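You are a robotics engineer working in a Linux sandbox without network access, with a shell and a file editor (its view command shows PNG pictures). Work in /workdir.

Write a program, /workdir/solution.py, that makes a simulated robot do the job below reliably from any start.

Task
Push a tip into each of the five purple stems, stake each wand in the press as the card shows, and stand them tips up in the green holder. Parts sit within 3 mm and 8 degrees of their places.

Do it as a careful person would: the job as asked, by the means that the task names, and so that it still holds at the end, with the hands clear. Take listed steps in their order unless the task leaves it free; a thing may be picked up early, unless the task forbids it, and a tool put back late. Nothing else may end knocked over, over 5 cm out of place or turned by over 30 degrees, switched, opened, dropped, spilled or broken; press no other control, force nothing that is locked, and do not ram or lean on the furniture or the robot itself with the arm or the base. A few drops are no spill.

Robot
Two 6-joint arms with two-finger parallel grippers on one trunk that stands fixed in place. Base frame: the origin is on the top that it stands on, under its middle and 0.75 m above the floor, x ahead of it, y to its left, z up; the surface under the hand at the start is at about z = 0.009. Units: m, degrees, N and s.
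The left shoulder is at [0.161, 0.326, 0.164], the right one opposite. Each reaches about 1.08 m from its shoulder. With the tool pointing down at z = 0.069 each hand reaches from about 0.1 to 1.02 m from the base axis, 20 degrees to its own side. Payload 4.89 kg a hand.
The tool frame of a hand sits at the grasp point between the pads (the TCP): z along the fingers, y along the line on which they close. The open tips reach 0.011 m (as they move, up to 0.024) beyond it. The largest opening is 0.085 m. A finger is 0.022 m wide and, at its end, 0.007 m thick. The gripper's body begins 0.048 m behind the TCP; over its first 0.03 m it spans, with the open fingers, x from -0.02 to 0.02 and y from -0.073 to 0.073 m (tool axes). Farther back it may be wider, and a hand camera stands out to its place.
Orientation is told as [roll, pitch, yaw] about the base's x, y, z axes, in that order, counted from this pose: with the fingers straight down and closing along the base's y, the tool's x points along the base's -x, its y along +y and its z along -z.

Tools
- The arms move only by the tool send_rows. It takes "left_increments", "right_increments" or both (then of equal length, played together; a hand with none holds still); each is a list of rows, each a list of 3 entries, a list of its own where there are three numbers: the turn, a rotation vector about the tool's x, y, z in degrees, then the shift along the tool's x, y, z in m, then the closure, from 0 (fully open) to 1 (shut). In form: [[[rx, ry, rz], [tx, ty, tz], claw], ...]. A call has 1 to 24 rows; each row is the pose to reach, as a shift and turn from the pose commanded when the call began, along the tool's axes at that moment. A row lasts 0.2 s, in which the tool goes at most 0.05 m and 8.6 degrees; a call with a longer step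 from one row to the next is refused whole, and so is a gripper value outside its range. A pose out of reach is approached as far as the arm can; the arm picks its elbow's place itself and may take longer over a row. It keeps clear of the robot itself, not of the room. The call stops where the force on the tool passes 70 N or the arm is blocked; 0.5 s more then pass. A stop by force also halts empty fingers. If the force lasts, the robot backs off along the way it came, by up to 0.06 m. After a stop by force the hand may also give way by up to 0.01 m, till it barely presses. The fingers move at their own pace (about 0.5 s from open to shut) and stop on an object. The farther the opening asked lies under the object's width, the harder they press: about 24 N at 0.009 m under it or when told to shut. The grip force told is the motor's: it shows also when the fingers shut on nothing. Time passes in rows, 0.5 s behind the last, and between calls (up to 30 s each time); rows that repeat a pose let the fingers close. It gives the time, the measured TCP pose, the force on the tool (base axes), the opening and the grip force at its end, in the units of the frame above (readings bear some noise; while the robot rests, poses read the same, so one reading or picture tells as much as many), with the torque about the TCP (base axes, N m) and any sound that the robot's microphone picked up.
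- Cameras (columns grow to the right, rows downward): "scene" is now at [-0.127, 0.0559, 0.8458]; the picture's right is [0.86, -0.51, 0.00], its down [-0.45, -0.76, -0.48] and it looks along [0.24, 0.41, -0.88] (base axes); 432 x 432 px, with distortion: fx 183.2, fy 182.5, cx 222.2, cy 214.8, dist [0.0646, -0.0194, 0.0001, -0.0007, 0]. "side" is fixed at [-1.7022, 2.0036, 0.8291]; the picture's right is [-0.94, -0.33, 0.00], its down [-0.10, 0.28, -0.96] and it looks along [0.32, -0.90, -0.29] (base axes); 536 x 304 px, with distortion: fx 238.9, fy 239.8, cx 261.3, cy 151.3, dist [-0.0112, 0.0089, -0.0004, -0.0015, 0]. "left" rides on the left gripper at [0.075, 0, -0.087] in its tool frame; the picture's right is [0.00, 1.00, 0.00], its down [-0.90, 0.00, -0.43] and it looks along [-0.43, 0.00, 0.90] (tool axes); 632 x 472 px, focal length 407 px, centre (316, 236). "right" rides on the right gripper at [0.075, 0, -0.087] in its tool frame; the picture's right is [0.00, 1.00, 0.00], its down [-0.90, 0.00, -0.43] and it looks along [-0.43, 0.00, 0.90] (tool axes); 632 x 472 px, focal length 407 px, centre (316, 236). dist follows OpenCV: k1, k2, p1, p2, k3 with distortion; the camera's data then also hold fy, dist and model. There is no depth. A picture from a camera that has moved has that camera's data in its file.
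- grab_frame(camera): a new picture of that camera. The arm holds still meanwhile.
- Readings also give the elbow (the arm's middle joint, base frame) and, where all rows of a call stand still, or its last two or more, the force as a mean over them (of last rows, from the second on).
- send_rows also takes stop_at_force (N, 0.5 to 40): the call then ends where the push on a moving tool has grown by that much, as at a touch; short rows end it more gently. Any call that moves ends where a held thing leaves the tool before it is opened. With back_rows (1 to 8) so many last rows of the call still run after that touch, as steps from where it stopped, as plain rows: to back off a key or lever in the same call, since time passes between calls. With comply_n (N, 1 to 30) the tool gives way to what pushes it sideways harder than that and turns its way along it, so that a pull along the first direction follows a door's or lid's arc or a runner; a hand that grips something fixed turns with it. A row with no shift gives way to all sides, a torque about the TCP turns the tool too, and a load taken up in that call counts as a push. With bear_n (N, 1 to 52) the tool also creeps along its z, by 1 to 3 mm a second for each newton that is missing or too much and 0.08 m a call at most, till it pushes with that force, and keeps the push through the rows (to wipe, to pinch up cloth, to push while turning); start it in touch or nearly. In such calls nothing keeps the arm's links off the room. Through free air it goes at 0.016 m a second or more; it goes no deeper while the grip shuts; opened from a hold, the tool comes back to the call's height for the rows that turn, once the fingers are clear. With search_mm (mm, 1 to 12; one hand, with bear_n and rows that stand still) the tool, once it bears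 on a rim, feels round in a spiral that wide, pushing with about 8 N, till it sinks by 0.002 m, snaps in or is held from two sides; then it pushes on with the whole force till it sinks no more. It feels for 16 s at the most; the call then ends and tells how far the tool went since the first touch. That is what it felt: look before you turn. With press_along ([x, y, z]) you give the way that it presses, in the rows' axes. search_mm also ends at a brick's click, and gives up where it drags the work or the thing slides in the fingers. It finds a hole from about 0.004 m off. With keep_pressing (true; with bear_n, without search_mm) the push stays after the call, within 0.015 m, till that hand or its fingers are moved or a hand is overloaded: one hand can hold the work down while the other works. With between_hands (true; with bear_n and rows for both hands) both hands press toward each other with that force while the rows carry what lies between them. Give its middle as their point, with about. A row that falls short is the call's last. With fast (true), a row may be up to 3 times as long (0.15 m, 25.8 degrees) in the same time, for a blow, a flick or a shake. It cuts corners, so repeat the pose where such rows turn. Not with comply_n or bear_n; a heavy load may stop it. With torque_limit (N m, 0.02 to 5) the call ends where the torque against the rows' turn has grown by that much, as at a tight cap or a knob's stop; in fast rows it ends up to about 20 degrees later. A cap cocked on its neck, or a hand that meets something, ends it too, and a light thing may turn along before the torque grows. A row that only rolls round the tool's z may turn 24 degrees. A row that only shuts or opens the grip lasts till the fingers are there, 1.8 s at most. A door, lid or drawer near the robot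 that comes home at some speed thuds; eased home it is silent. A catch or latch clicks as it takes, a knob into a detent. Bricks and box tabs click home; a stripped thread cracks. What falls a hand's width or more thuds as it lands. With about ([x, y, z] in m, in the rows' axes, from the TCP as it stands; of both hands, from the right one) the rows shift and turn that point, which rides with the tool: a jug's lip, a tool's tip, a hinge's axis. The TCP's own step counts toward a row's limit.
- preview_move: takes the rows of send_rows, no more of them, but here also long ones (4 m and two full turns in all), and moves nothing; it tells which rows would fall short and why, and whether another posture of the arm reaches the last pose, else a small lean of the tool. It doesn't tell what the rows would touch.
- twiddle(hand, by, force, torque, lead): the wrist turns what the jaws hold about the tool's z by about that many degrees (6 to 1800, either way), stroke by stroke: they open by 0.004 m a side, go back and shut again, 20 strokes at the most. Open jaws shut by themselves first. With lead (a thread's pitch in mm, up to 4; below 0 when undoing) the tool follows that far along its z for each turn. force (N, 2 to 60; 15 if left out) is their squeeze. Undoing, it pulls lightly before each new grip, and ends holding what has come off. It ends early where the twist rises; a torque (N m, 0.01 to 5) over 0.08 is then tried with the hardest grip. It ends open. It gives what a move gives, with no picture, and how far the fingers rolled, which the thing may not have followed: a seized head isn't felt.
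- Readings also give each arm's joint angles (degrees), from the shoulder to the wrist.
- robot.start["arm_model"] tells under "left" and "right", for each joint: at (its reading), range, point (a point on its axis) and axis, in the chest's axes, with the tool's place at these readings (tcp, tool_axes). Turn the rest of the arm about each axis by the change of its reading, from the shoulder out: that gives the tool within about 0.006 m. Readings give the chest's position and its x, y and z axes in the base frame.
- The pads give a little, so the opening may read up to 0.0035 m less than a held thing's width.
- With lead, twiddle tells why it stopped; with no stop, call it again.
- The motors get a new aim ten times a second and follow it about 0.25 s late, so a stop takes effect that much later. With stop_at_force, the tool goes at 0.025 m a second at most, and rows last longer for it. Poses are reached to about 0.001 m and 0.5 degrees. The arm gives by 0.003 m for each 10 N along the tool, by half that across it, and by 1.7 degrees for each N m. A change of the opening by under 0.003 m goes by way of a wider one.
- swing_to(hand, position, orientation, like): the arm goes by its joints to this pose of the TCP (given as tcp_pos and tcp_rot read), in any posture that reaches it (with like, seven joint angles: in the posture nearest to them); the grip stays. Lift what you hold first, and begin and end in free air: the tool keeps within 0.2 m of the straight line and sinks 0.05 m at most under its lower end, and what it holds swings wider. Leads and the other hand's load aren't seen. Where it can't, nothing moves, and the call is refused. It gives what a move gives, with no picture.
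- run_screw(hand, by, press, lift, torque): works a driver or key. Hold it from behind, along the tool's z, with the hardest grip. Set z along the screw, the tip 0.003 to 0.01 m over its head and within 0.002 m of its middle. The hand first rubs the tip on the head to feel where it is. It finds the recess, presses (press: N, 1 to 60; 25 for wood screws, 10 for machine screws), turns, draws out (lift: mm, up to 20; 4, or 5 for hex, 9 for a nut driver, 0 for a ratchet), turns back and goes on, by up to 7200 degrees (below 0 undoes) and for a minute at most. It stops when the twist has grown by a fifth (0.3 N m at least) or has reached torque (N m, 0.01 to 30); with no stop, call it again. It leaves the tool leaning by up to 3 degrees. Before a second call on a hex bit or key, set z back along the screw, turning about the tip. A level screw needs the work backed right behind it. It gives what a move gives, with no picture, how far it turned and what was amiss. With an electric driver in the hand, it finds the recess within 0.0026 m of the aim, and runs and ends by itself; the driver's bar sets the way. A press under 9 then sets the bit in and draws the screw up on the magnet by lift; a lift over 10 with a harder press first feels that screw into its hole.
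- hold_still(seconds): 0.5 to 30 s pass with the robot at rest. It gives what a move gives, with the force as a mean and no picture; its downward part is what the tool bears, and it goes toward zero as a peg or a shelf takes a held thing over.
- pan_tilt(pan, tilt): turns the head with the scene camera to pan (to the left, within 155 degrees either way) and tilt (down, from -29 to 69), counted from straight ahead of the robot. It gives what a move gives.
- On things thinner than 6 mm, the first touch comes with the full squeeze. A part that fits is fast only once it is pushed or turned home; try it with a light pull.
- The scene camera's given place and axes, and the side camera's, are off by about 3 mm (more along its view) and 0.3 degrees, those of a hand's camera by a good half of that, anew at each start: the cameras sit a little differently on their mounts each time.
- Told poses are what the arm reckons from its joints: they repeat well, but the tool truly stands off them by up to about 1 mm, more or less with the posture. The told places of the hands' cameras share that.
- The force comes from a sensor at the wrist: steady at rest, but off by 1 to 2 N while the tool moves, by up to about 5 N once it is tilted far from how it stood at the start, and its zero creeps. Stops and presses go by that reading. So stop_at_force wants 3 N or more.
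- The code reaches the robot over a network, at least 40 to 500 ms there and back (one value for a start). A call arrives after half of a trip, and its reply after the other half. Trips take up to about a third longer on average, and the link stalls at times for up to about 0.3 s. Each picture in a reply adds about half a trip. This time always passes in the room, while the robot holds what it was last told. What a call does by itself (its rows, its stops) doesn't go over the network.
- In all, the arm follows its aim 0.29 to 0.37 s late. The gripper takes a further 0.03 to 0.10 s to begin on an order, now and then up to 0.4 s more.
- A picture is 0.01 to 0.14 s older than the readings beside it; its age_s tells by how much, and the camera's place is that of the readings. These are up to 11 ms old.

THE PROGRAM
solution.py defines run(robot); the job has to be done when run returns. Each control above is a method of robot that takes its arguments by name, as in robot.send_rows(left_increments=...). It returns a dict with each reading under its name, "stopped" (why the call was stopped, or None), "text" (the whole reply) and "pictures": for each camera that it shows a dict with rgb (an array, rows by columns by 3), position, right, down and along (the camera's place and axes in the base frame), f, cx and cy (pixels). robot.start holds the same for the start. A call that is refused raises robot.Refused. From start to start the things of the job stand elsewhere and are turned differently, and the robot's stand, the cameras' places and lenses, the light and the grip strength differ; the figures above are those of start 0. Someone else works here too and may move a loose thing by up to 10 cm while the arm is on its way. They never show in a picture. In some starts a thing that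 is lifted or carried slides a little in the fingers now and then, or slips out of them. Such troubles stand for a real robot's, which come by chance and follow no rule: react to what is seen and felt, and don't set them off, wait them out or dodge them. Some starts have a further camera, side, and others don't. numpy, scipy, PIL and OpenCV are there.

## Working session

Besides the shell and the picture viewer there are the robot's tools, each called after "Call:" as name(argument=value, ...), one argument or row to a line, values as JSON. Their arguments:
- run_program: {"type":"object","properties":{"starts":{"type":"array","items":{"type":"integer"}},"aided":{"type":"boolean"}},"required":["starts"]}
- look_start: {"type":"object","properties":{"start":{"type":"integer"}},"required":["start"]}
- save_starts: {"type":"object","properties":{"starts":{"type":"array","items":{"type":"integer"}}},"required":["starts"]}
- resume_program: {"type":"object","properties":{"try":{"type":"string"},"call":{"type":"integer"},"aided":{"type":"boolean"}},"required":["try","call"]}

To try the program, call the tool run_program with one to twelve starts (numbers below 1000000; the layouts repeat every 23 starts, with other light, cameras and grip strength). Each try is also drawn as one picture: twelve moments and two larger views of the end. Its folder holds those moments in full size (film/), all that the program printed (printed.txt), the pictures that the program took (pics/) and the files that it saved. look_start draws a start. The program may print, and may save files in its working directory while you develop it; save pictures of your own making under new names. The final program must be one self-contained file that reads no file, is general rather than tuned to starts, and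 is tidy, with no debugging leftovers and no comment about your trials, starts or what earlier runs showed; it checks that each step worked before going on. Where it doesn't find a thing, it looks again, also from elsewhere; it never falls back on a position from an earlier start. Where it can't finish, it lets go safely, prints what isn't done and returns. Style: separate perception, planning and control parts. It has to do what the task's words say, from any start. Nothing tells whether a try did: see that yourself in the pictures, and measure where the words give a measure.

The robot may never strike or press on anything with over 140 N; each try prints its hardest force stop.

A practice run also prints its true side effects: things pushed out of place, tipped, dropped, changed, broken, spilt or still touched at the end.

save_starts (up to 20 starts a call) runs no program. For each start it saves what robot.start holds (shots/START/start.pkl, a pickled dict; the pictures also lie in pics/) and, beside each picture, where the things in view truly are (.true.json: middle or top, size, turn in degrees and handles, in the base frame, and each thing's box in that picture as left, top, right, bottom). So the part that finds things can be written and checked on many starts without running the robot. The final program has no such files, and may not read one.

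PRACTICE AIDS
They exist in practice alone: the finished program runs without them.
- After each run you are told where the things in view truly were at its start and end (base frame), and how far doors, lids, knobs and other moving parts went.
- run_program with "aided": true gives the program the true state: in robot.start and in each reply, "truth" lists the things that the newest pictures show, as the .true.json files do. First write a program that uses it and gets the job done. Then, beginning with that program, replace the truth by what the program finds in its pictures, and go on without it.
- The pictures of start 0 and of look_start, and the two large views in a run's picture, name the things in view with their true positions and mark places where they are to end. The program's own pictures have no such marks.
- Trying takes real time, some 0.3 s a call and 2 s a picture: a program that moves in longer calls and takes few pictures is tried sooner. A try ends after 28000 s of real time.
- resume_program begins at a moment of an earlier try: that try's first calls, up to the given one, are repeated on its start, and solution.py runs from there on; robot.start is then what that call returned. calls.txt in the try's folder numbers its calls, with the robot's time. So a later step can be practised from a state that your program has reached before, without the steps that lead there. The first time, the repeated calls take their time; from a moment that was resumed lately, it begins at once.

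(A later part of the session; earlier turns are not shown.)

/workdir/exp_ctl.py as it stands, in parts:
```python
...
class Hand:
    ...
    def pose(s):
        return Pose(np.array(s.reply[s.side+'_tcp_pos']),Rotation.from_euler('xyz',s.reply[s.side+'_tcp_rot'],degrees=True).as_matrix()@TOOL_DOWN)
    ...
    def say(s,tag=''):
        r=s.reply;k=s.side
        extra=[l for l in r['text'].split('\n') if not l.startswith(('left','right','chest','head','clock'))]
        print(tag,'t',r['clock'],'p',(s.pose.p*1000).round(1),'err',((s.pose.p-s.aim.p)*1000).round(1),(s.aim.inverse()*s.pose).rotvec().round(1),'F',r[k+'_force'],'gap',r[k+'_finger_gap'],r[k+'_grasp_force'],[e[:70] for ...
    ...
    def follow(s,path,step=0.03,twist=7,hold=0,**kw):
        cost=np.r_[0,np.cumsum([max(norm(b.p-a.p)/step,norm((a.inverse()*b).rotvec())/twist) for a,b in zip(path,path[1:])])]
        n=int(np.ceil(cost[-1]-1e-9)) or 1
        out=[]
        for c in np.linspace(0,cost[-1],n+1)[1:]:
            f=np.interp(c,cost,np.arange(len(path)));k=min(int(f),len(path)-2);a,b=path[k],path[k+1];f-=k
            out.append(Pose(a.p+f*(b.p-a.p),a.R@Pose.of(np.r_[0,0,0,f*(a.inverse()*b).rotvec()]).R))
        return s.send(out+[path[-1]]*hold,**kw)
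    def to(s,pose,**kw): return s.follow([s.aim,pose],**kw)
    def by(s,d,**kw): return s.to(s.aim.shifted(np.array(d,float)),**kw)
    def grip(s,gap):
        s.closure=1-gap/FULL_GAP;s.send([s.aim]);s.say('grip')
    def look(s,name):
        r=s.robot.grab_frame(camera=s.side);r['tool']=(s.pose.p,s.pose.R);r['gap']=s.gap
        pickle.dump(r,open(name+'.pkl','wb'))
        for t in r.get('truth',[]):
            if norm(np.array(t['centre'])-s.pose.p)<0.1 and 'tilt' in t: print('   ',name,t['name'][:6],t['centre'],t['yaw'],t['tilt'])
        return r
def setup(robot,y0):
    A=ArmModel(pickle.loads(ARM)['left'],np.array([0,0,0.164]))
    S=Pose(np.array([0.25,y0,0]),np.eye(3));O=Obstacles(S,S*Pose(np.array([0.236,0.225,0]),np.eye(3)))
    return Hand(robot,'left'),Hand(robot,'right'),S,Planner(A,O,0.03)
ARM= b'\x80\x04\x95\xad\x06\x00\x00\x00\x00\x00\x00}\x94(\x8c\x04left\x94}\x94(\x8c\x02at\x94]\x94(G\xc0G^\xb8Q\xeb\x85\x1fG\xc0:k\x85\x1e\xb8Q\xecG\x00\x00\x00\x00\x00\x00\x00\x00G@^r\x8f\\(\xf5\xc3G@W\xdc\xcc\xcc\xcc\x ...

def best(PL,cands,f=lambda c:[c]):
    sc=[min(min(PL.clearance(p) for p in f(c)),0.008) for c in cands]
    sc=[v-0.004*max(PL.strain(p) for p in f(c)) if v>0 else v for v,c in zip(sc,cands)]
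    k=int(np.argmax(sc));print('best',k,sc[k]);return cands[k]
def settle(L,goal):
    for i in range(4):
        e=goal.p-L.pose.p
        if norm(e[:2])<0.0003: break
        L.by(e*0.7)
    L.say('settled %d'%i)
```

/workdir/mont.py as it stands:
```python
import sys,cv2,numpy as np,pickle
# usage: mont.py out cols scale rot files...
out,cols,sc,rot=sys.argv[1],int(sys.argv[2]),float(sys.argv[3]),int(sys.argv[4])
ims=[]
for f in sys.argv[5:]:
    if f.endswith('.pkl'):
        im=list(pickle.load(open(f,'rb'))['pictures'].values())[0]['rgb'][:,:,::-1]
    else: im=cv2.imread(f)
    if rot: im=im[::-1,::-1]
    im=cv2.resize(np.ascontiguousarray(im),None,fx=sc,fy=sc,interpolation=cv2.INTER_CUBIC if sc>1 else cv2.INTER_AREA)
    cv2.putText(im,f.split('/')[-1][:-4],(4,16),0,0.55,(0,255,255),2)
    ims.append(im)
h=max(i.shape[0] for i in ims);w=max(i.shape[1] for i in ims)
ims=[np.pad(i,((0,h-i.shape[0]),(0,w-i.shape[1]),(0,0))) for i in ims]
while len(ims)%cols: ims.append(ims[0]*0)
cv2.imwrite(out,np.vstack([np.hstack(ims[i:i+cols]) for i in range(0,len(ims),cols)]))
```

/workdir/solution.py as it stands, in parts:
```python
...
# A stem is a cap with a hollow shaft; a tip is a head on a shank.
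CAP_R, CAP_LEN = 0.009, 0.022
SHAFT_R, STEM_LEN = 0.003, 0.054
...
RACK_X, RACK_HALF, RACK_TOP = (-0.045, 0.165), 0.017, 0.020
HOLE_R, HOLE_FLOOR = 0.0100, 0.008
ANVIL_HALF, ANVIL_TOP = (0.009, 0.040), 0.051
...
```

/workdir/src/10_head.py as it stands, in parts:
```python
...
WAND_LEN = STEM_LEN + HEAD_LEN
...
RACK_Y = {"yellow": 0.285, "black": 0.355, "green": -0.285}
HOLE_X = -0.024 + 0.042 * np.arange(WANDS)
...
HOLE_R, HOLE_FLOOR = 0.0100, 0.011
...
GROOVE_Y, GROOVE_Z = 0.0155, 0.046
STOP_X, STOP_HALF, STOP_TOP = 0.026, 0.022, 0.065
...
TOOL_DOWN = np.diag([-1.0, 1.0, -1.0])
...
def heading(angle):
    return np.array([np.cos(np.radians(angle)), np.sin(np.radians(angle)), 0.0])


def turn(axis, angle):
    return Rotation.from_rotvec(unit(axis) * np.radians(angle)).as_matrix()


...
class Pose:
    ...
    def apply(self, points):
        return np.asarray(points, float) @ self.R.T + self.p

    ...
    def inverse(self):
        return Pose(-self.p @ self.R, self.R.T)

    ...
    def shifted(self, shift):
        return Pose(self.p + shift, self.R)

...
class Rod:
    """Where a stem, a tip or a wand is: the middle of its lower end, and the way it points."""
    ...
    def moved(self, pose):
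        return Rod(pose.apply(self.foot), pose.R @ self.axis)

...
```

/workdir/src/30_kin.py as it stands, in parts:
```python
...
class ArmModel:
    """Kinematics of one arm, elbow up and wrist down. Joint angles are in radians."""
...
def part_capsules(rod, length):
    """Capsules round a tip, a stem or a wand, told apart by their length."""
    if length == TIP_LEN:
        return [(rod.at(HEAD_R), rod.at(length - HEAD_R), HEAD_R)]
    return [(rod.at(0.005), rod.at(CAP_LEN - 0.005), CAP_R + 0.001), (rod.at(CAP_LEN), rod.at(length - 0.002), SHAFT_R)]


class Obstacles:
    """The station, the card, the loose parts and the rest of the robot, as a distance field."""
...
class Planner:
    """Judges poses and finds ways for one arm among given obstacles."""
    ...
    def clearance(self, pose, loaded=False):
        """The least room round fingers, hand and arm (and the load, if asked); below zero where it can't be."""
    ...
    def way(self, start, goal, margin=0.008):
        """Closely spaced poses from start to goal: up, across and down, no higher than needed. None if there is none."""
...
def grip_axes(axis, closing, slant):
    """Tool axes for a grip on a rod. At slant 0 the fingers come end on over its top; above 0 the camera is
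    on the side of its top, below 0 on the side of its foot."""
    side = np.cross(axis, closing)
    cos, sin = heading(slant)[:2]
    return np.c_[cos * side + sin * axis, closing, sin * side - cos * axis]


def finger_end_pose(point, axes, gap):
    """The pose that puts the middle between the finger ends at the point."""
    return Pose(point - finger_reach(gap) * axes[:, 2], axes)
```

View /workdir/v/a.png

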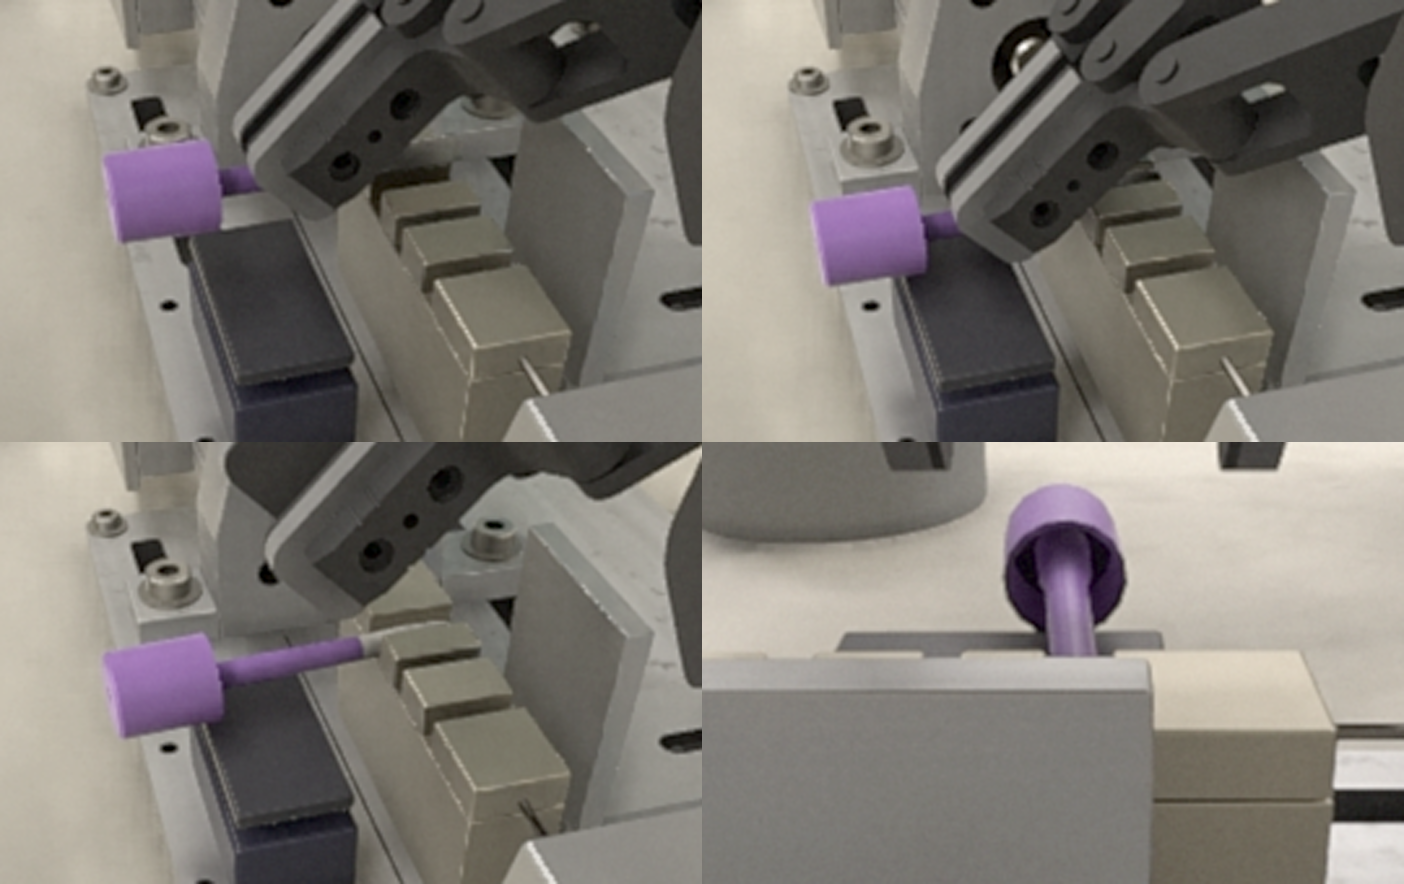

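```bash
cd /workdir; sed -i 's/HOLE_R, HOLE_FLOOR = 0.0100, 0.008/HOLE_R, HOLE_FLOOR = 0.0100, 0.011/; s/CAP_R, CAP_LEN = 0.009, 0.022/CAP_R, CAP_LEN = 0.009, 0.021/' src/10_head.py
python - <<'EOF'
exec(open('src/10_head.py').read()+open('src/30_kin.py').read()+open('exp_ctl.py').read())
A=ArmModel(pickle.loads(ARM)['left'],np.array([0,0,0.164]))
def capgrip(th,sA=0.0108):
    c,s=heading(th)[:2];hA=-0.007+(0.026-sA)*c/s
    return sA+0.011*s,hA-0.011*c
for y0 in (0.0,0.07,0.17,0.27,0.37,0.42,0.52):
    S=Pose(np.array([0.25,y0,0]),np.eye(3));card=S*Pose(np.array([0.236,0.225,0]),np.eye(3))
    for th in (55,60,65):
        s0,h0=capgrip(th);out=[]
        for rack in ('yellow','green'):
          row=[]
          for i in range(5):
            caps=[c for j in range(5) if j!=i for c in part_capsules(Rod(S.apply([HOLE_X[j],RACK_Y[rack],HOLE_FLOOR]),Z),WAND_LEN)]
            PL=Planner(A,Obstacles(S,card,caps),0.028);ok=[]
            for a in range(0,360,10):
                R=grip_axes(Z,heading(a),th);side=np.cross(Z,heading(a))
                g=finger_end_pose(S.apply([HOLE_X[i],RACK_Y[rack],HOLE_FLOOR+s0])-h0*side,R,0.018)
                if PL.clearance(g)>0.001 and PL.clearance(g.shifted(0.02*Z))>0.001 and PL.clearance(g.shifted(0.07*Z))>0.001: ok.append(a)
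            row.append(len(ok))
          out.append(row)
        PL=Planner(A,Obstacles(S,card),0.028);pr=[]
        for roll in (-10,0,10):
            cl=turn(X,roll)@-Y;R=grip_axes(X,cl,th)
            g=finger_end_pose(S.apply([STOP_X-WAND_LEN+s0,GROOVE_Y,GROOVE_Z])-h0*np.cross(X,cl),R,0.018)
            pr.append((round(PL.clearance(g)*1000,1),round(PL.clearance(g.shifted(0.06*Z))*1000,1)))
        print(y0,th,out,np.array(pr).tolist())
EOF
```

```text
0.0 55 [[0, 1, 2, 4, 9], [4, 1, 0, 0, 0]] [[0.3, 40.5], [2.0, 46.0], [0.4, 44.5]]
0.0 60 [[0, 1, 2, 4, 7], [3, 0, 0, 0, 0]] [[0.9, 42.2], [2.5, 45.9], [0.3, 44.1]]
0.0 65 [[0, 2, 3, 5, 6], [3, 0, 0, 0, 0]] [[1.6, 43.9], [3.2, 45.8], [-0.2, 43.9]]
0.07 55 [[0, 1, 3, 5, 9], [7, 3, 1, 1, 1]] [[0.3, 40.5], [2.0, 46.0], [0.4, 44.5]]
0.07 60 [[0, 1, 3, 4, 7], [4, 0, 0, 0, 0]] [[0.9, 42.2], [2.5, 45.9], [0.3, 44.1]]
0.07 65 [[0, 2, 4, 5, 7], [3, 0, 0, 0, 0]] [[1.6, 43.9], [3.2, 45.8], [-0.2, 43.9]]
0.17 55 [[2, 4, 5, 5, 8], [10, 6, 5, 4, 2]] [[-1000.0, -1000.0], [2.0, 46.0], [0.4, 44.5]]
0.17 60 [[2, 4, 5, 5, 6], [4, 0, 0, 0, 0]] [[-1000.0, -1000.0], [2.5, 45.9], [0.3, 44.1]]
0.17 65 [[3, 5, 6, 7, 7], [3, 0, 0, 0, 0]] [[-1000.0, -1000.0], [3.2, 45.8], [-0.2, 43.9]]
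0.27 55 [[7, 5, 5, 5, 7], [10, 6, 5, 4, 2]] [[0.3, 40.5], [-1000.0, -1000.0], [0.4, 44.5]]
0.27 60 [[7, 5, 5, 5, 6], [3, 0, 0, 0, 0]] [[0.9, 42.2], [-1000.0, -1000.0], [0.3, 44.1]]
0.27 65 [[8, 7, 7, 7, 7], [3, 0, 0, 0, 0]] [[1.6, 43.9], [-1000.0, -1000.0], [-0.2, 43.9]]
0.37 55 [[11, 5, 5, 5, 9], [10, 6, 5, 4, 1]] [[0.3, 40.5], [2.0, 46.0], [-1000.0, -1000.0]]
0.37 60 [[11, 5, 5, 5, 6], [3, 0, 0, 0, 0]] [[0.9, 42.2], [2.5, 45.9], [-1000.0, -1000.0]]
0.37 65 [[12, 7, 7, 7, 7], [3, 0, 0, 0, 0]] [[1.6, 34.2], [3.2, 45.8], [-1000.0, -1000.0]]
0.42 55 [[13, 6, 5, 5, 9], [9, 6, 5, 3, 1]] [[0.3, 40.5], [2.0, 46.0], [0.4, 44.5]]
0.42 60 [[13, 5, 5, 5, 7], [3, 0, 0, 0, 0]] [[0.9, 42.2], [2.5, 45.9], [0.3, 44.1]]
0.42 65 [[14, 7, 7, 7, 7], [2, 0, 0, 0, 0]] [[1.6, 40.2], [3.2, 45.8], [-0.2, 43.9]]
0.52 55 [[13, 6, 5, 5, 8], [6, 4, 4, 2, 0]] [[0.3, 40.5], [2.0, 46.0], [0.4, 44.5]]
0.52 60 [[13, 5, 5, 5, 6], [0, 0, 0, 0, 0]] [[0.9, 42.2], [2.5, 45.9], [0.3, 44.1]]
0.52 65 [[14, 7, 7, 7, 7], [0, 0, 0, 0, 0]] [[1.6, 43.9], [3.2, 45.8], [-0.2, 43.9]]
```

```bash
cd /workdir; sed -n 47,55p runs/008_start2/calls.txt; cat src/10_head.py src/30_kin.py exp_ctl.py > solution.py; cat >> solution.py <<'EOF'
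def capgrip(th,sA=0.0105):
    c,s=heading(th)[:2];hA=-0.007+(0.026-sA)*c/s
    return sA+0.011*s,hA-0.011*c
def run(robot):
    L,Rr,S,PL=setup(robot,0.07)
    D=TOOL_DOWN;th=60;s0,h0=capgrip(th)
    L.closure=1-0.03/0.085
    g=best(PL,[finger_end_pose(np.array([0.394,0.355,0.011+s0])-h0*np.cross(Z,heading(a)),grip_axes(Z,heading(a),th),0.018) for a in range(0,360,15)],lambda c:[c,c.shifted(0.06*Z),c.shifted(-0.04*c.R[:,2])])
    L.follow(PL.way(L.aim,g.shifted(-0.05*g.R[:,2]+0.07*Z),0.012));L.to(g.shifted(-0.03*g.R[:,2]),hold=1)
    L.to(g,step=0.01,stop_at_force=8);L.say();L.grip(0)
    held=Rod(np.array([0.394,0.355,0.011]),Z).moved(L.pose.inverse())
    L.by([0,0,0.06],step=0.01,hold=1);L.look('w1')
    PL=Planner(PL.arm,PL.obstacles,0.018,part_capsules(held,WAND_LEN))
    R=grip_axes(X,-Y,th)
    t=Pose(S.apply([STOP_X-WAND_LEN-0.004,GROOVE_Y,GROOVE_Z+0.0015])-R@(held.foot*[1,0,1]),R)
    L.follow(PL.way(L.aim,t.shifted(0.05*Z),0.012),hold=1);L.look('w2')
    L.to(t.shifted(0.010*Z),step=0.01,hold=1);settle(L,t.shifted(0.010*Z))
    L.by([0,0,-0.010],step=0.002,stop_at_force=3);L.say('low')
    for i in range(7):
        L.by([0.001,0,0]);L.say('fwd')
        if L.reply['left_force'][0]<-2:break
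    L.look('w3')
    L.grip(0.028);L.by([0,0,0.04],step=0.01);L.by([-0.04,0,0.02],hold=1);L.look('w4')
    L.closure=1
    tr=finger_end_pose(S.apply([-0.037,-0.012,0.037])-0.011*R[:,0],R,0)
    L.to(tr.shifted(0.05*Z));L.to(tr.shifted(0.002*Z),step=0.01,hold=1);L.look('f0')
    for i in range(6):
        L.by([0,0,-0.001]);L.say('trig');r=L.look('f%d'%(i+1));print([(t['name'][:8],t['now']) for t in r['truth'] if t.get('moves')=='slides'])
        if L.reply['left_force'][2]>9:break
    L.by([0,0,0.04],step=0.01);L.by([-0.04,0.027,0.03],hold=1);L.look('w5')
EOF
```

```text
47 67.1 s send_rows
48 67.2 s grab_frame
49 68.4 s send_rows
50 68.5 s grab_frame
51 69.7 s send_rows
52 70.9 s send_rows
53 72.4 s send_rows
54 72.5 s grab_frame
55 76.2 s send_rows
```

Call:
resume_program(
  try="008_start2",
  call=54,
  aided=true,
)

```text
start 2: the program ran to its end; ended at 125 s after 42 calls; force stops 0; side effects: none; picture: runs/011_start2/film.png
truly, at the start (base frame, m): purple stem middle [0.33, 0.285, 0.027], turned -170.0 degrees; purple stem middle [0.314, 0.306, 0.009], turned -72.0 degrees; purple stem middle [0.267, 0.454, 0.027], turned 0.0 degrees; purple stem middle [0.154, 0.337, 0.009], turned 107.0 degrees; purple stem middle [0.36, 0.492, 0.009], turned 178.0 degrees; batch press air lever middle [0.486, -0.13, 0.044], turned to 0.0 degrees (shut 90.0, open 0.0); staking card middle [0.575, 0.294, 0.12], turned -90.0 degrees; second light switch rocker middle [0.686, 0.337, 0.443], turned to 7.0 degrees (shut -7.0, open 7.0); light switch rocker middle [0.686, 0.364, 0.443], turned to 7.0 degrees (shut -7.0, open 7.0); batch press trigger middle [0.213, 0.073, 0.035], slid to -0.0 (shut 0.0, open 0.003)
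truly, at the end (base frame, m): purple stem middle [0.226, 0.086, 0.046], turned 88.0 degrees; purple stem middle [0.314, 0.306, 0.009], turned -72.0 degrees; purple stem middle [0.267, 0.454, 0.027], turned 0.0 degrees; purple stem middle [0.154, 0.337, 0.009], turned 107.0 degrees; purple stem middle [0.36, 0.492, 0.009], turned 178.0 degrees; batch press trigger middle [0.213, 0.073, 0.035], slid to -0.0 (shut 0.0, open 0.003); batch press air lever middle [0.486, -0.13, 0.044], turned to 0.0 degrees (shut 90.0, open 0.0); sample set leaflet middle [0.249, 0.258, -0.207], turned -90.0 degrees; staking card middle [0.575, 0.294, 0.12], turned -90.0 degrees
truly, parts that move: batch press air lever turns from 90 (shut) to 0 (open) degrees: 0 at the start, 0 to 0 on the way, 0 at the end; second light switch rocker turns from -7 (shut) to 7 (open) degrees: 7 at the start, 7 to 7 on the way, 7 at the end; light switch rocker turns from -7 (shut) to 7 (open) degrees: 7 at the start, 7 to 7 on the way, 7 at the end; batch press trigger slides from 0 (shut) to 3 (open) mm: -0 at the start, -0 to 3 on the way, -0 at the end; left staking pin slides from 0 (shut) to 6 (open) mm: -0 at the start, -0 to 4.9 on the way, -0 at the end; right staking pin slides from 0 (shut) to 6 (open) mm: -0 at the start, -0 to 4.9 on the way, -0 at the end
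371.1  43.1] err [ 0.4  0.9 -0.1] [ 0.1 -0.1 -0.4] F [-0.2, -1.7, -2.0] gap 0.0176 27.3 
    w1 purple [0.393, 0.354, 0.098] -79.0 0
    w1 doe fo [0.393, 0.354, 0.133] 90.0 0
    w2 purple [0.224, 0.086, 0.098] 90.0 90
    w2 doe fo [0.259, 0.086, 0.097] -90.0 90
settled 3 t 99.4 p [227.7  85.9  76. ] err [-0.3  0.9 -0.3] [-0.2 -0.1 -0.3] F [0.0, -0.9, -0.2] gap 0.0176 27.8 
low t 101.2 p [228.6  85.5  66.4] err [0.6 0.5 0.1] [-0.2 -0.1 -0.3] F [0.7, -1.1, -0.4] gap 0.0176 28.2 
fwd t 102.3 p [229.6  85.5  66.1] err [ 0.6  0.5 -0.2] [-0.2 -0.1 -0.3] F [0.4, -1.1, -0.1] gap 0.0176 27.7 
fwd t 103.3 p [230.3  85.6  66.2] err [ 0.3  0.6 -0.1] [-0.2 -0.1 -0.3] F [0.6, -1.2, -0.5] gap 0.0176 27.8 
fwd t 104.4 p [231.4  84.9  66. ] err [ 0.4 -0.1 -0.3] [-0.1 -0.1 -0.3] F [-0.7, -1.1, 0.1] gap 0.0176 27.8 
fwd t 105.5 p [231.6  85.1  65.7] err [-0.4  0.1 -0.6] [-0.1 -0.2 -0.3] F [-2.4, -0.8, 0.0] gap 0.0176 27.7 
    w3 purple [0.227, 0.085, 0.047] 90.0 90
grip t 106.9 p [232.4  85.3  66.6] err [0.4 0.3 0.3] [-0.1 -0.2 -0.3] F [0.3, -0.8, -0.9] gap 0.0284 0.1 
    w4 purple [0.226, 0.084, 0.046] 92.0 90
    f0 purple [0.226, 0.084, 0.046] 92.0 90
trig t 114.9 p [216.1  58.2  64. ] err [ 0.5  0.2 -0.5] [-0.1 -0.2 -0.3] F [0.4, -1.0, -0.2] gap 0.0 22.7 
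    f1 purple [0.226, 0.084, 0.046] 92.0 90
[('batch pr', -0.0), ('right st', -0.0), ('left sta', -0.0)]
trig t 116.2 p [216.2  58.1  63.3] err [ 0.6  0.1 -0.2] [-0.1 -0.2 -0.3] F [0.2, -0.5, 0.5] gap 0.0 17.9 
    f2 purple [0.226, 0.084, 0.046] 92.0 90
[('batch pr', 0.0001), ('right st', -0.0), ('left sta', -0.0)]
trig t 117.4 p [216.1  58.1  62.5] err [0.5 0.1 0. ] [-0.2 -0.2 -0.3] F [0.0, -0.9, 0.6] gap 0.0 17.9 
    f3 purple [0.226, 0.084, 0.046] 91.0 89
[('batch pr', 0.0009), ('right st', -0.0), ('left sta', -0.0)]
trig t 118.7 p [215.9  58.2  62. ] err [0.3 0.2 0.5] [-0.2 -0.2 -0.3] F [-0.4, -0.9, 1.1] gap 0.0 17.8 
    f4 purple [0.226, 0.085, 0.046] 88.0 88
[('batch pr', 0.0016), ('right st', 0.0049), ('left sta', 0.0049)]
trig t 120.0 p [216.1  58.3  60.4] err [ 0.5  0.3 -0.1] [-0.2 -0.2 -0.3] F [-0.7, -0.8, 2.1] gap 0.0 17.1 ['heard: click']
    f5 purple [0.226, 0.085, 0.046] 89.0 88
[('batch pr', 0.003), ('right st', 0.0049), ('left sta', 0.0049)]
trig t 121.3 p [216.1  58.3  60.3] err [0.5 0.3 0.8] [-0.2 -0.3 -0.3] F [-0.9, -0.8, 3.5] gap 0.0 17.7 
    f6 purple [0.226, 0.085, 0.046] 89.0 88
[('batch pr', 0.003), ('right st', 0.0049), ('left sta', 0.0049)]
    w5 purple [0.226, 0.086, 0.046] 88.0 90
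```

```bash
cd /workdir && ls && cat src/10_head.py
```

```text
exp_ctl.py
geo.py
lib0.py
mont.py
pics
runs
shots
solution.py
src
start0
v
views.pkl
"""Tip, stake and rack five lip-gloss wands.

Parts: dimensions, geometry, perception, planning, control, the job.
Lengths are in metres; angles are in degrees unless they are joint angles.
"""
import itertools
from dataclasses import dataclass

import cv2
import numpy as np
from scipy import ndimage
from scipy.optimize import least_squares
from scipy.spatial.transform import Rotation

# ======================================================================
# Dimensions
# ======================================================================

X, Y, Z = np.eye(3)
WANDS = 5

# A stem is a cap with a hollow shaft; a tip is a head on a shank.
CAP_R, CAP_LEN = 0.009, 0.021
SHAFT_R, STEM_LEN = 0.003, 0.054
HEAD_R, HEAD_LEN = 0.0027, 0.022
SHANK_R, SHANK_LEN = 0.0012, 0.006
TIP_LEN = HEAD_LEN + SHANK_LEN
WAND_LEN = STEM_LEN + HEAD_LEN

# The station in its own frame: origin on the bench under the anvil, x toward the stop.
RACK_Y = {"yellow": 0.285, "black": 0.355, "green": -0.285}
HOLE_X = -0.024 + 0.042 * np.arange(WANDS)
RACK_X, RACK_HALF, RACK_TOP = (-0.045, 0.165), 0.017, 0.020
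HOLE_R, HOLE_FLOOR = 0.0100, 0.011
ANVIL_HALF, ANVIL_TOP = (0.009, 0.040), 0.051
GROOVE_Y, GROOVE_Z = 0.0155, 0.046
STOP_X, STOP_HALF, STOP_TOP = 0.026, 0.022, 0.065
TRIGGER_X, TRIGGER_Y, TRIGGER_TOP = (-0.049, -0.025), (-0.021, 0.027), 0.037
BENCH_EDGE = 0.43
CARD_FOOT, CARD_HALF, CARD_RISE = (0.25, 0.225), 0.18, (0.137, 0.238)

# Boxes are (x0, x1, y0, y1, z0, z1); tubes are (radius, points).
PRESS_BOXES = [
    (-0.062, 0.124, -0.160, 0.160, 0, 0.010),
    (-ANVIL_HALF[0], ANVIL_HALF[0], -ANVIL_HALF[1], ANVIL_HALF[1], 0, ANVIL_TOP),
    (STOP_X, STOP_X + 0.005, -STOP_HALF, STOP_HALF, 0, STOP_TOP),
    (STOP_X, 0.110, -0.020, 0.020, 0, 0.022),
    (*TRIGGER_X, *TRIGGER_Y, 0, TRIGGER_TOP),
    (0.168, 0.248, -0.035, 0.035, 0, 0.042),
]
MIRRORED_BOXES = [
    (-0.032, 0.032, 0.080, 0.104, 0, 0.078),
    (-0.058, 0.058, 0.080, 0.104, 0, 0.028),
    (-0.024, 0.024, 0.104, 0.155, 0.02, 0.071),
    (-0.013, 0.013, 0.155, 0.205, 0.033, 0.059),
    (-0.047, 0.021, 0.215, 0.221, 0, 0.068),
    (-0.047, -0.041, 0.135, 0.221, 0, 0.068),
]
MIRRORED_TUBES = [
    (0.006, [(0, 0.070, GROOVE_Z), (0, 0.080, GROOVE_Z)]),
    (0.001, [(0, 0.040, GROOVE_Z), (0, 0.070, GROOVE_Z)]),
    (0.005, [(0, 0.218, GROOVE_Z), (0, 0.223, GROOVE_Z)]),
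    (0.009, [(0.019, 0.115, 0.07), (0.019, 0.115, 0.102)]),
    (0.009, [(0.019, 0.146, 0.07), (0.019, 0.146, 0.102)]),
    (0.006, [(0.019, 0.146, 0.080), (0.057, 0.171, 0.085), (0.093, 0.171, 0.087), (0.126, 0.162, 0.078),
             (0.150, 0.143, 0.067), (0.176, 0.100, 0.050), (0.191, 0.065, 0.036), (0.197, 0.035, 0.026)]),
    (0.006, [(0.019, 0.115, 0.080), (0.056, 0.140, 0.084), (0.078, 0.142, 0.088), (0.107, 0.137, 0.085),
             (0.132, 0.127, 0.074), (0.151, 0.103, 0.059), (0.167, 0.071, 0.040), (0.177, 0.035, 0.026)]),
]
ROOM_BOXES = [
    (-0.45, 0.45, -2.0, 0.6, -0.1, 0),
    (0.37, 0.60, -2.0, 2.0, 0, 2.0),
    (0.20, 0.30, -0.225, -0.175, 0, 0.052),
    (-0.09, 0.23, -1.2, -0.32, 0, 0.030),
    (-0.07, 0.18, -1.2, -0.48, 0, 0.090),
    (0.20, 0.40, -1.2, -0.47, 0, 0.300),
]

# The gripper.
FULL_GAP = 0.085
PAD_HALF, PAD_THICK, PAD_LEN = 0.011, 0.007, 0.0375
TOOL_DOWN = np.diag([-1.0, 1.0, -1.0])
CAMERA_AT = np.array([0.075, 0.0, -0.087])
CAMERA_ALONG = np.array([-0.4305, 0.0, 0.9026])


# ======================================================================
# Geometry
# ======================================================================

def norm(v):
    return np.linalg.norm(v, axis=-1)


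def unit(v):
    v = np.asarray(v, float)
    return v / np.maximum(norm(v), 1e-12)[..., None]


def heading(angle):
    return np.array([np.cos(np.radians(angle)), np.sin(np.radians(angle)), 0.0])


def turn(axis, angle):
    return Rotation.from_rotvec(unit(axis) * np.radians(angle)).as_matrix()


def angle_between(a, b):
    return np.degrees(np.arccos(np.clip(unit(a) @ unit(b), -1, 1)))


def across(axis):
    """Two unit vectors square to the axis and to each other; the first is level unless the axis is upright."""
    first = unit(np.cross(axis, X) if abs(axis[2]) > 0.9 else np.cross(Z, axis))
    return first, np.cross(axis, first)


@dataclass(frozen=True, eq=False)
class Pose:
    p: np.ndarray
    R: np.ndarray

    def apply(self, points):
        return np.asarray(points, float) @ self.R.T + self.p

    def local(self, points):
        return (np.asarray(points, float) - self.p) @ self.R

    def inverse(self):
        return Pose(-self.p @ self.R, self.R.T)

    def __mul__(self, other):
        return Pose(self.apply(other.p), self.R @ other.R)

    def shifted(self, shift):
        return Pose(self.p + shift, self.R)

    def rotvec(self):
        return Rotation.from_matrix(self.R).as_rotvec(degrees=True)

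    @staticmethod
    def of(numbers):
        """From a shift and a rotation vector."""
        return Pose(np.array(numbers[:3], float), Rotation.from_rotvec(numbers[3:], degrees=True).as_matrix())


@dataclass(frozen=True, eq=False)
class Rod:
    """Where a stem, a tip or a wand is: the middle of its lower end, and the way it points."""
    foot: np.ndarray
    axis: np.ndarray

    def at(self, length):
        return self.foot + np.multiply.outer(length, self.axis)

    def moved(self, pose):
        return Rod(pose.apply(self.foot), pose.R @ self.axis)

    @property
    def lean(self):
        return angle_between(self.axis, Z)


def finger_reach(gap):
    """How far the finger ends lie beyond the TCP at this opening."""
    return np.sqrt(0.0575 ** 2 - (gap / 2 - 0.0057) ** 2) - 0.033


def segment_distance(points, starts, ends):
    """Distances from n points to m segments, n by m."""
    along = ends - starts
    offset = points[:, None] - starts
    share = np.clip((offset * along).sum(-1) / np.maximum((along * along).sum(-1), 1e-12), 0, 1)
    return norm(offset - share[..., None] * along)


def box_distance(points, boxes):
    """Signed distances from n points to m upright boxes, n by m."""
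    out = np.maximum(boxes[:, 0::2] - points[:, None], points[:, None] - boxes[:, 1::2])
    return norm(np.maximum(out, 0)) + np.minimum(out.max(-1), 0)
```

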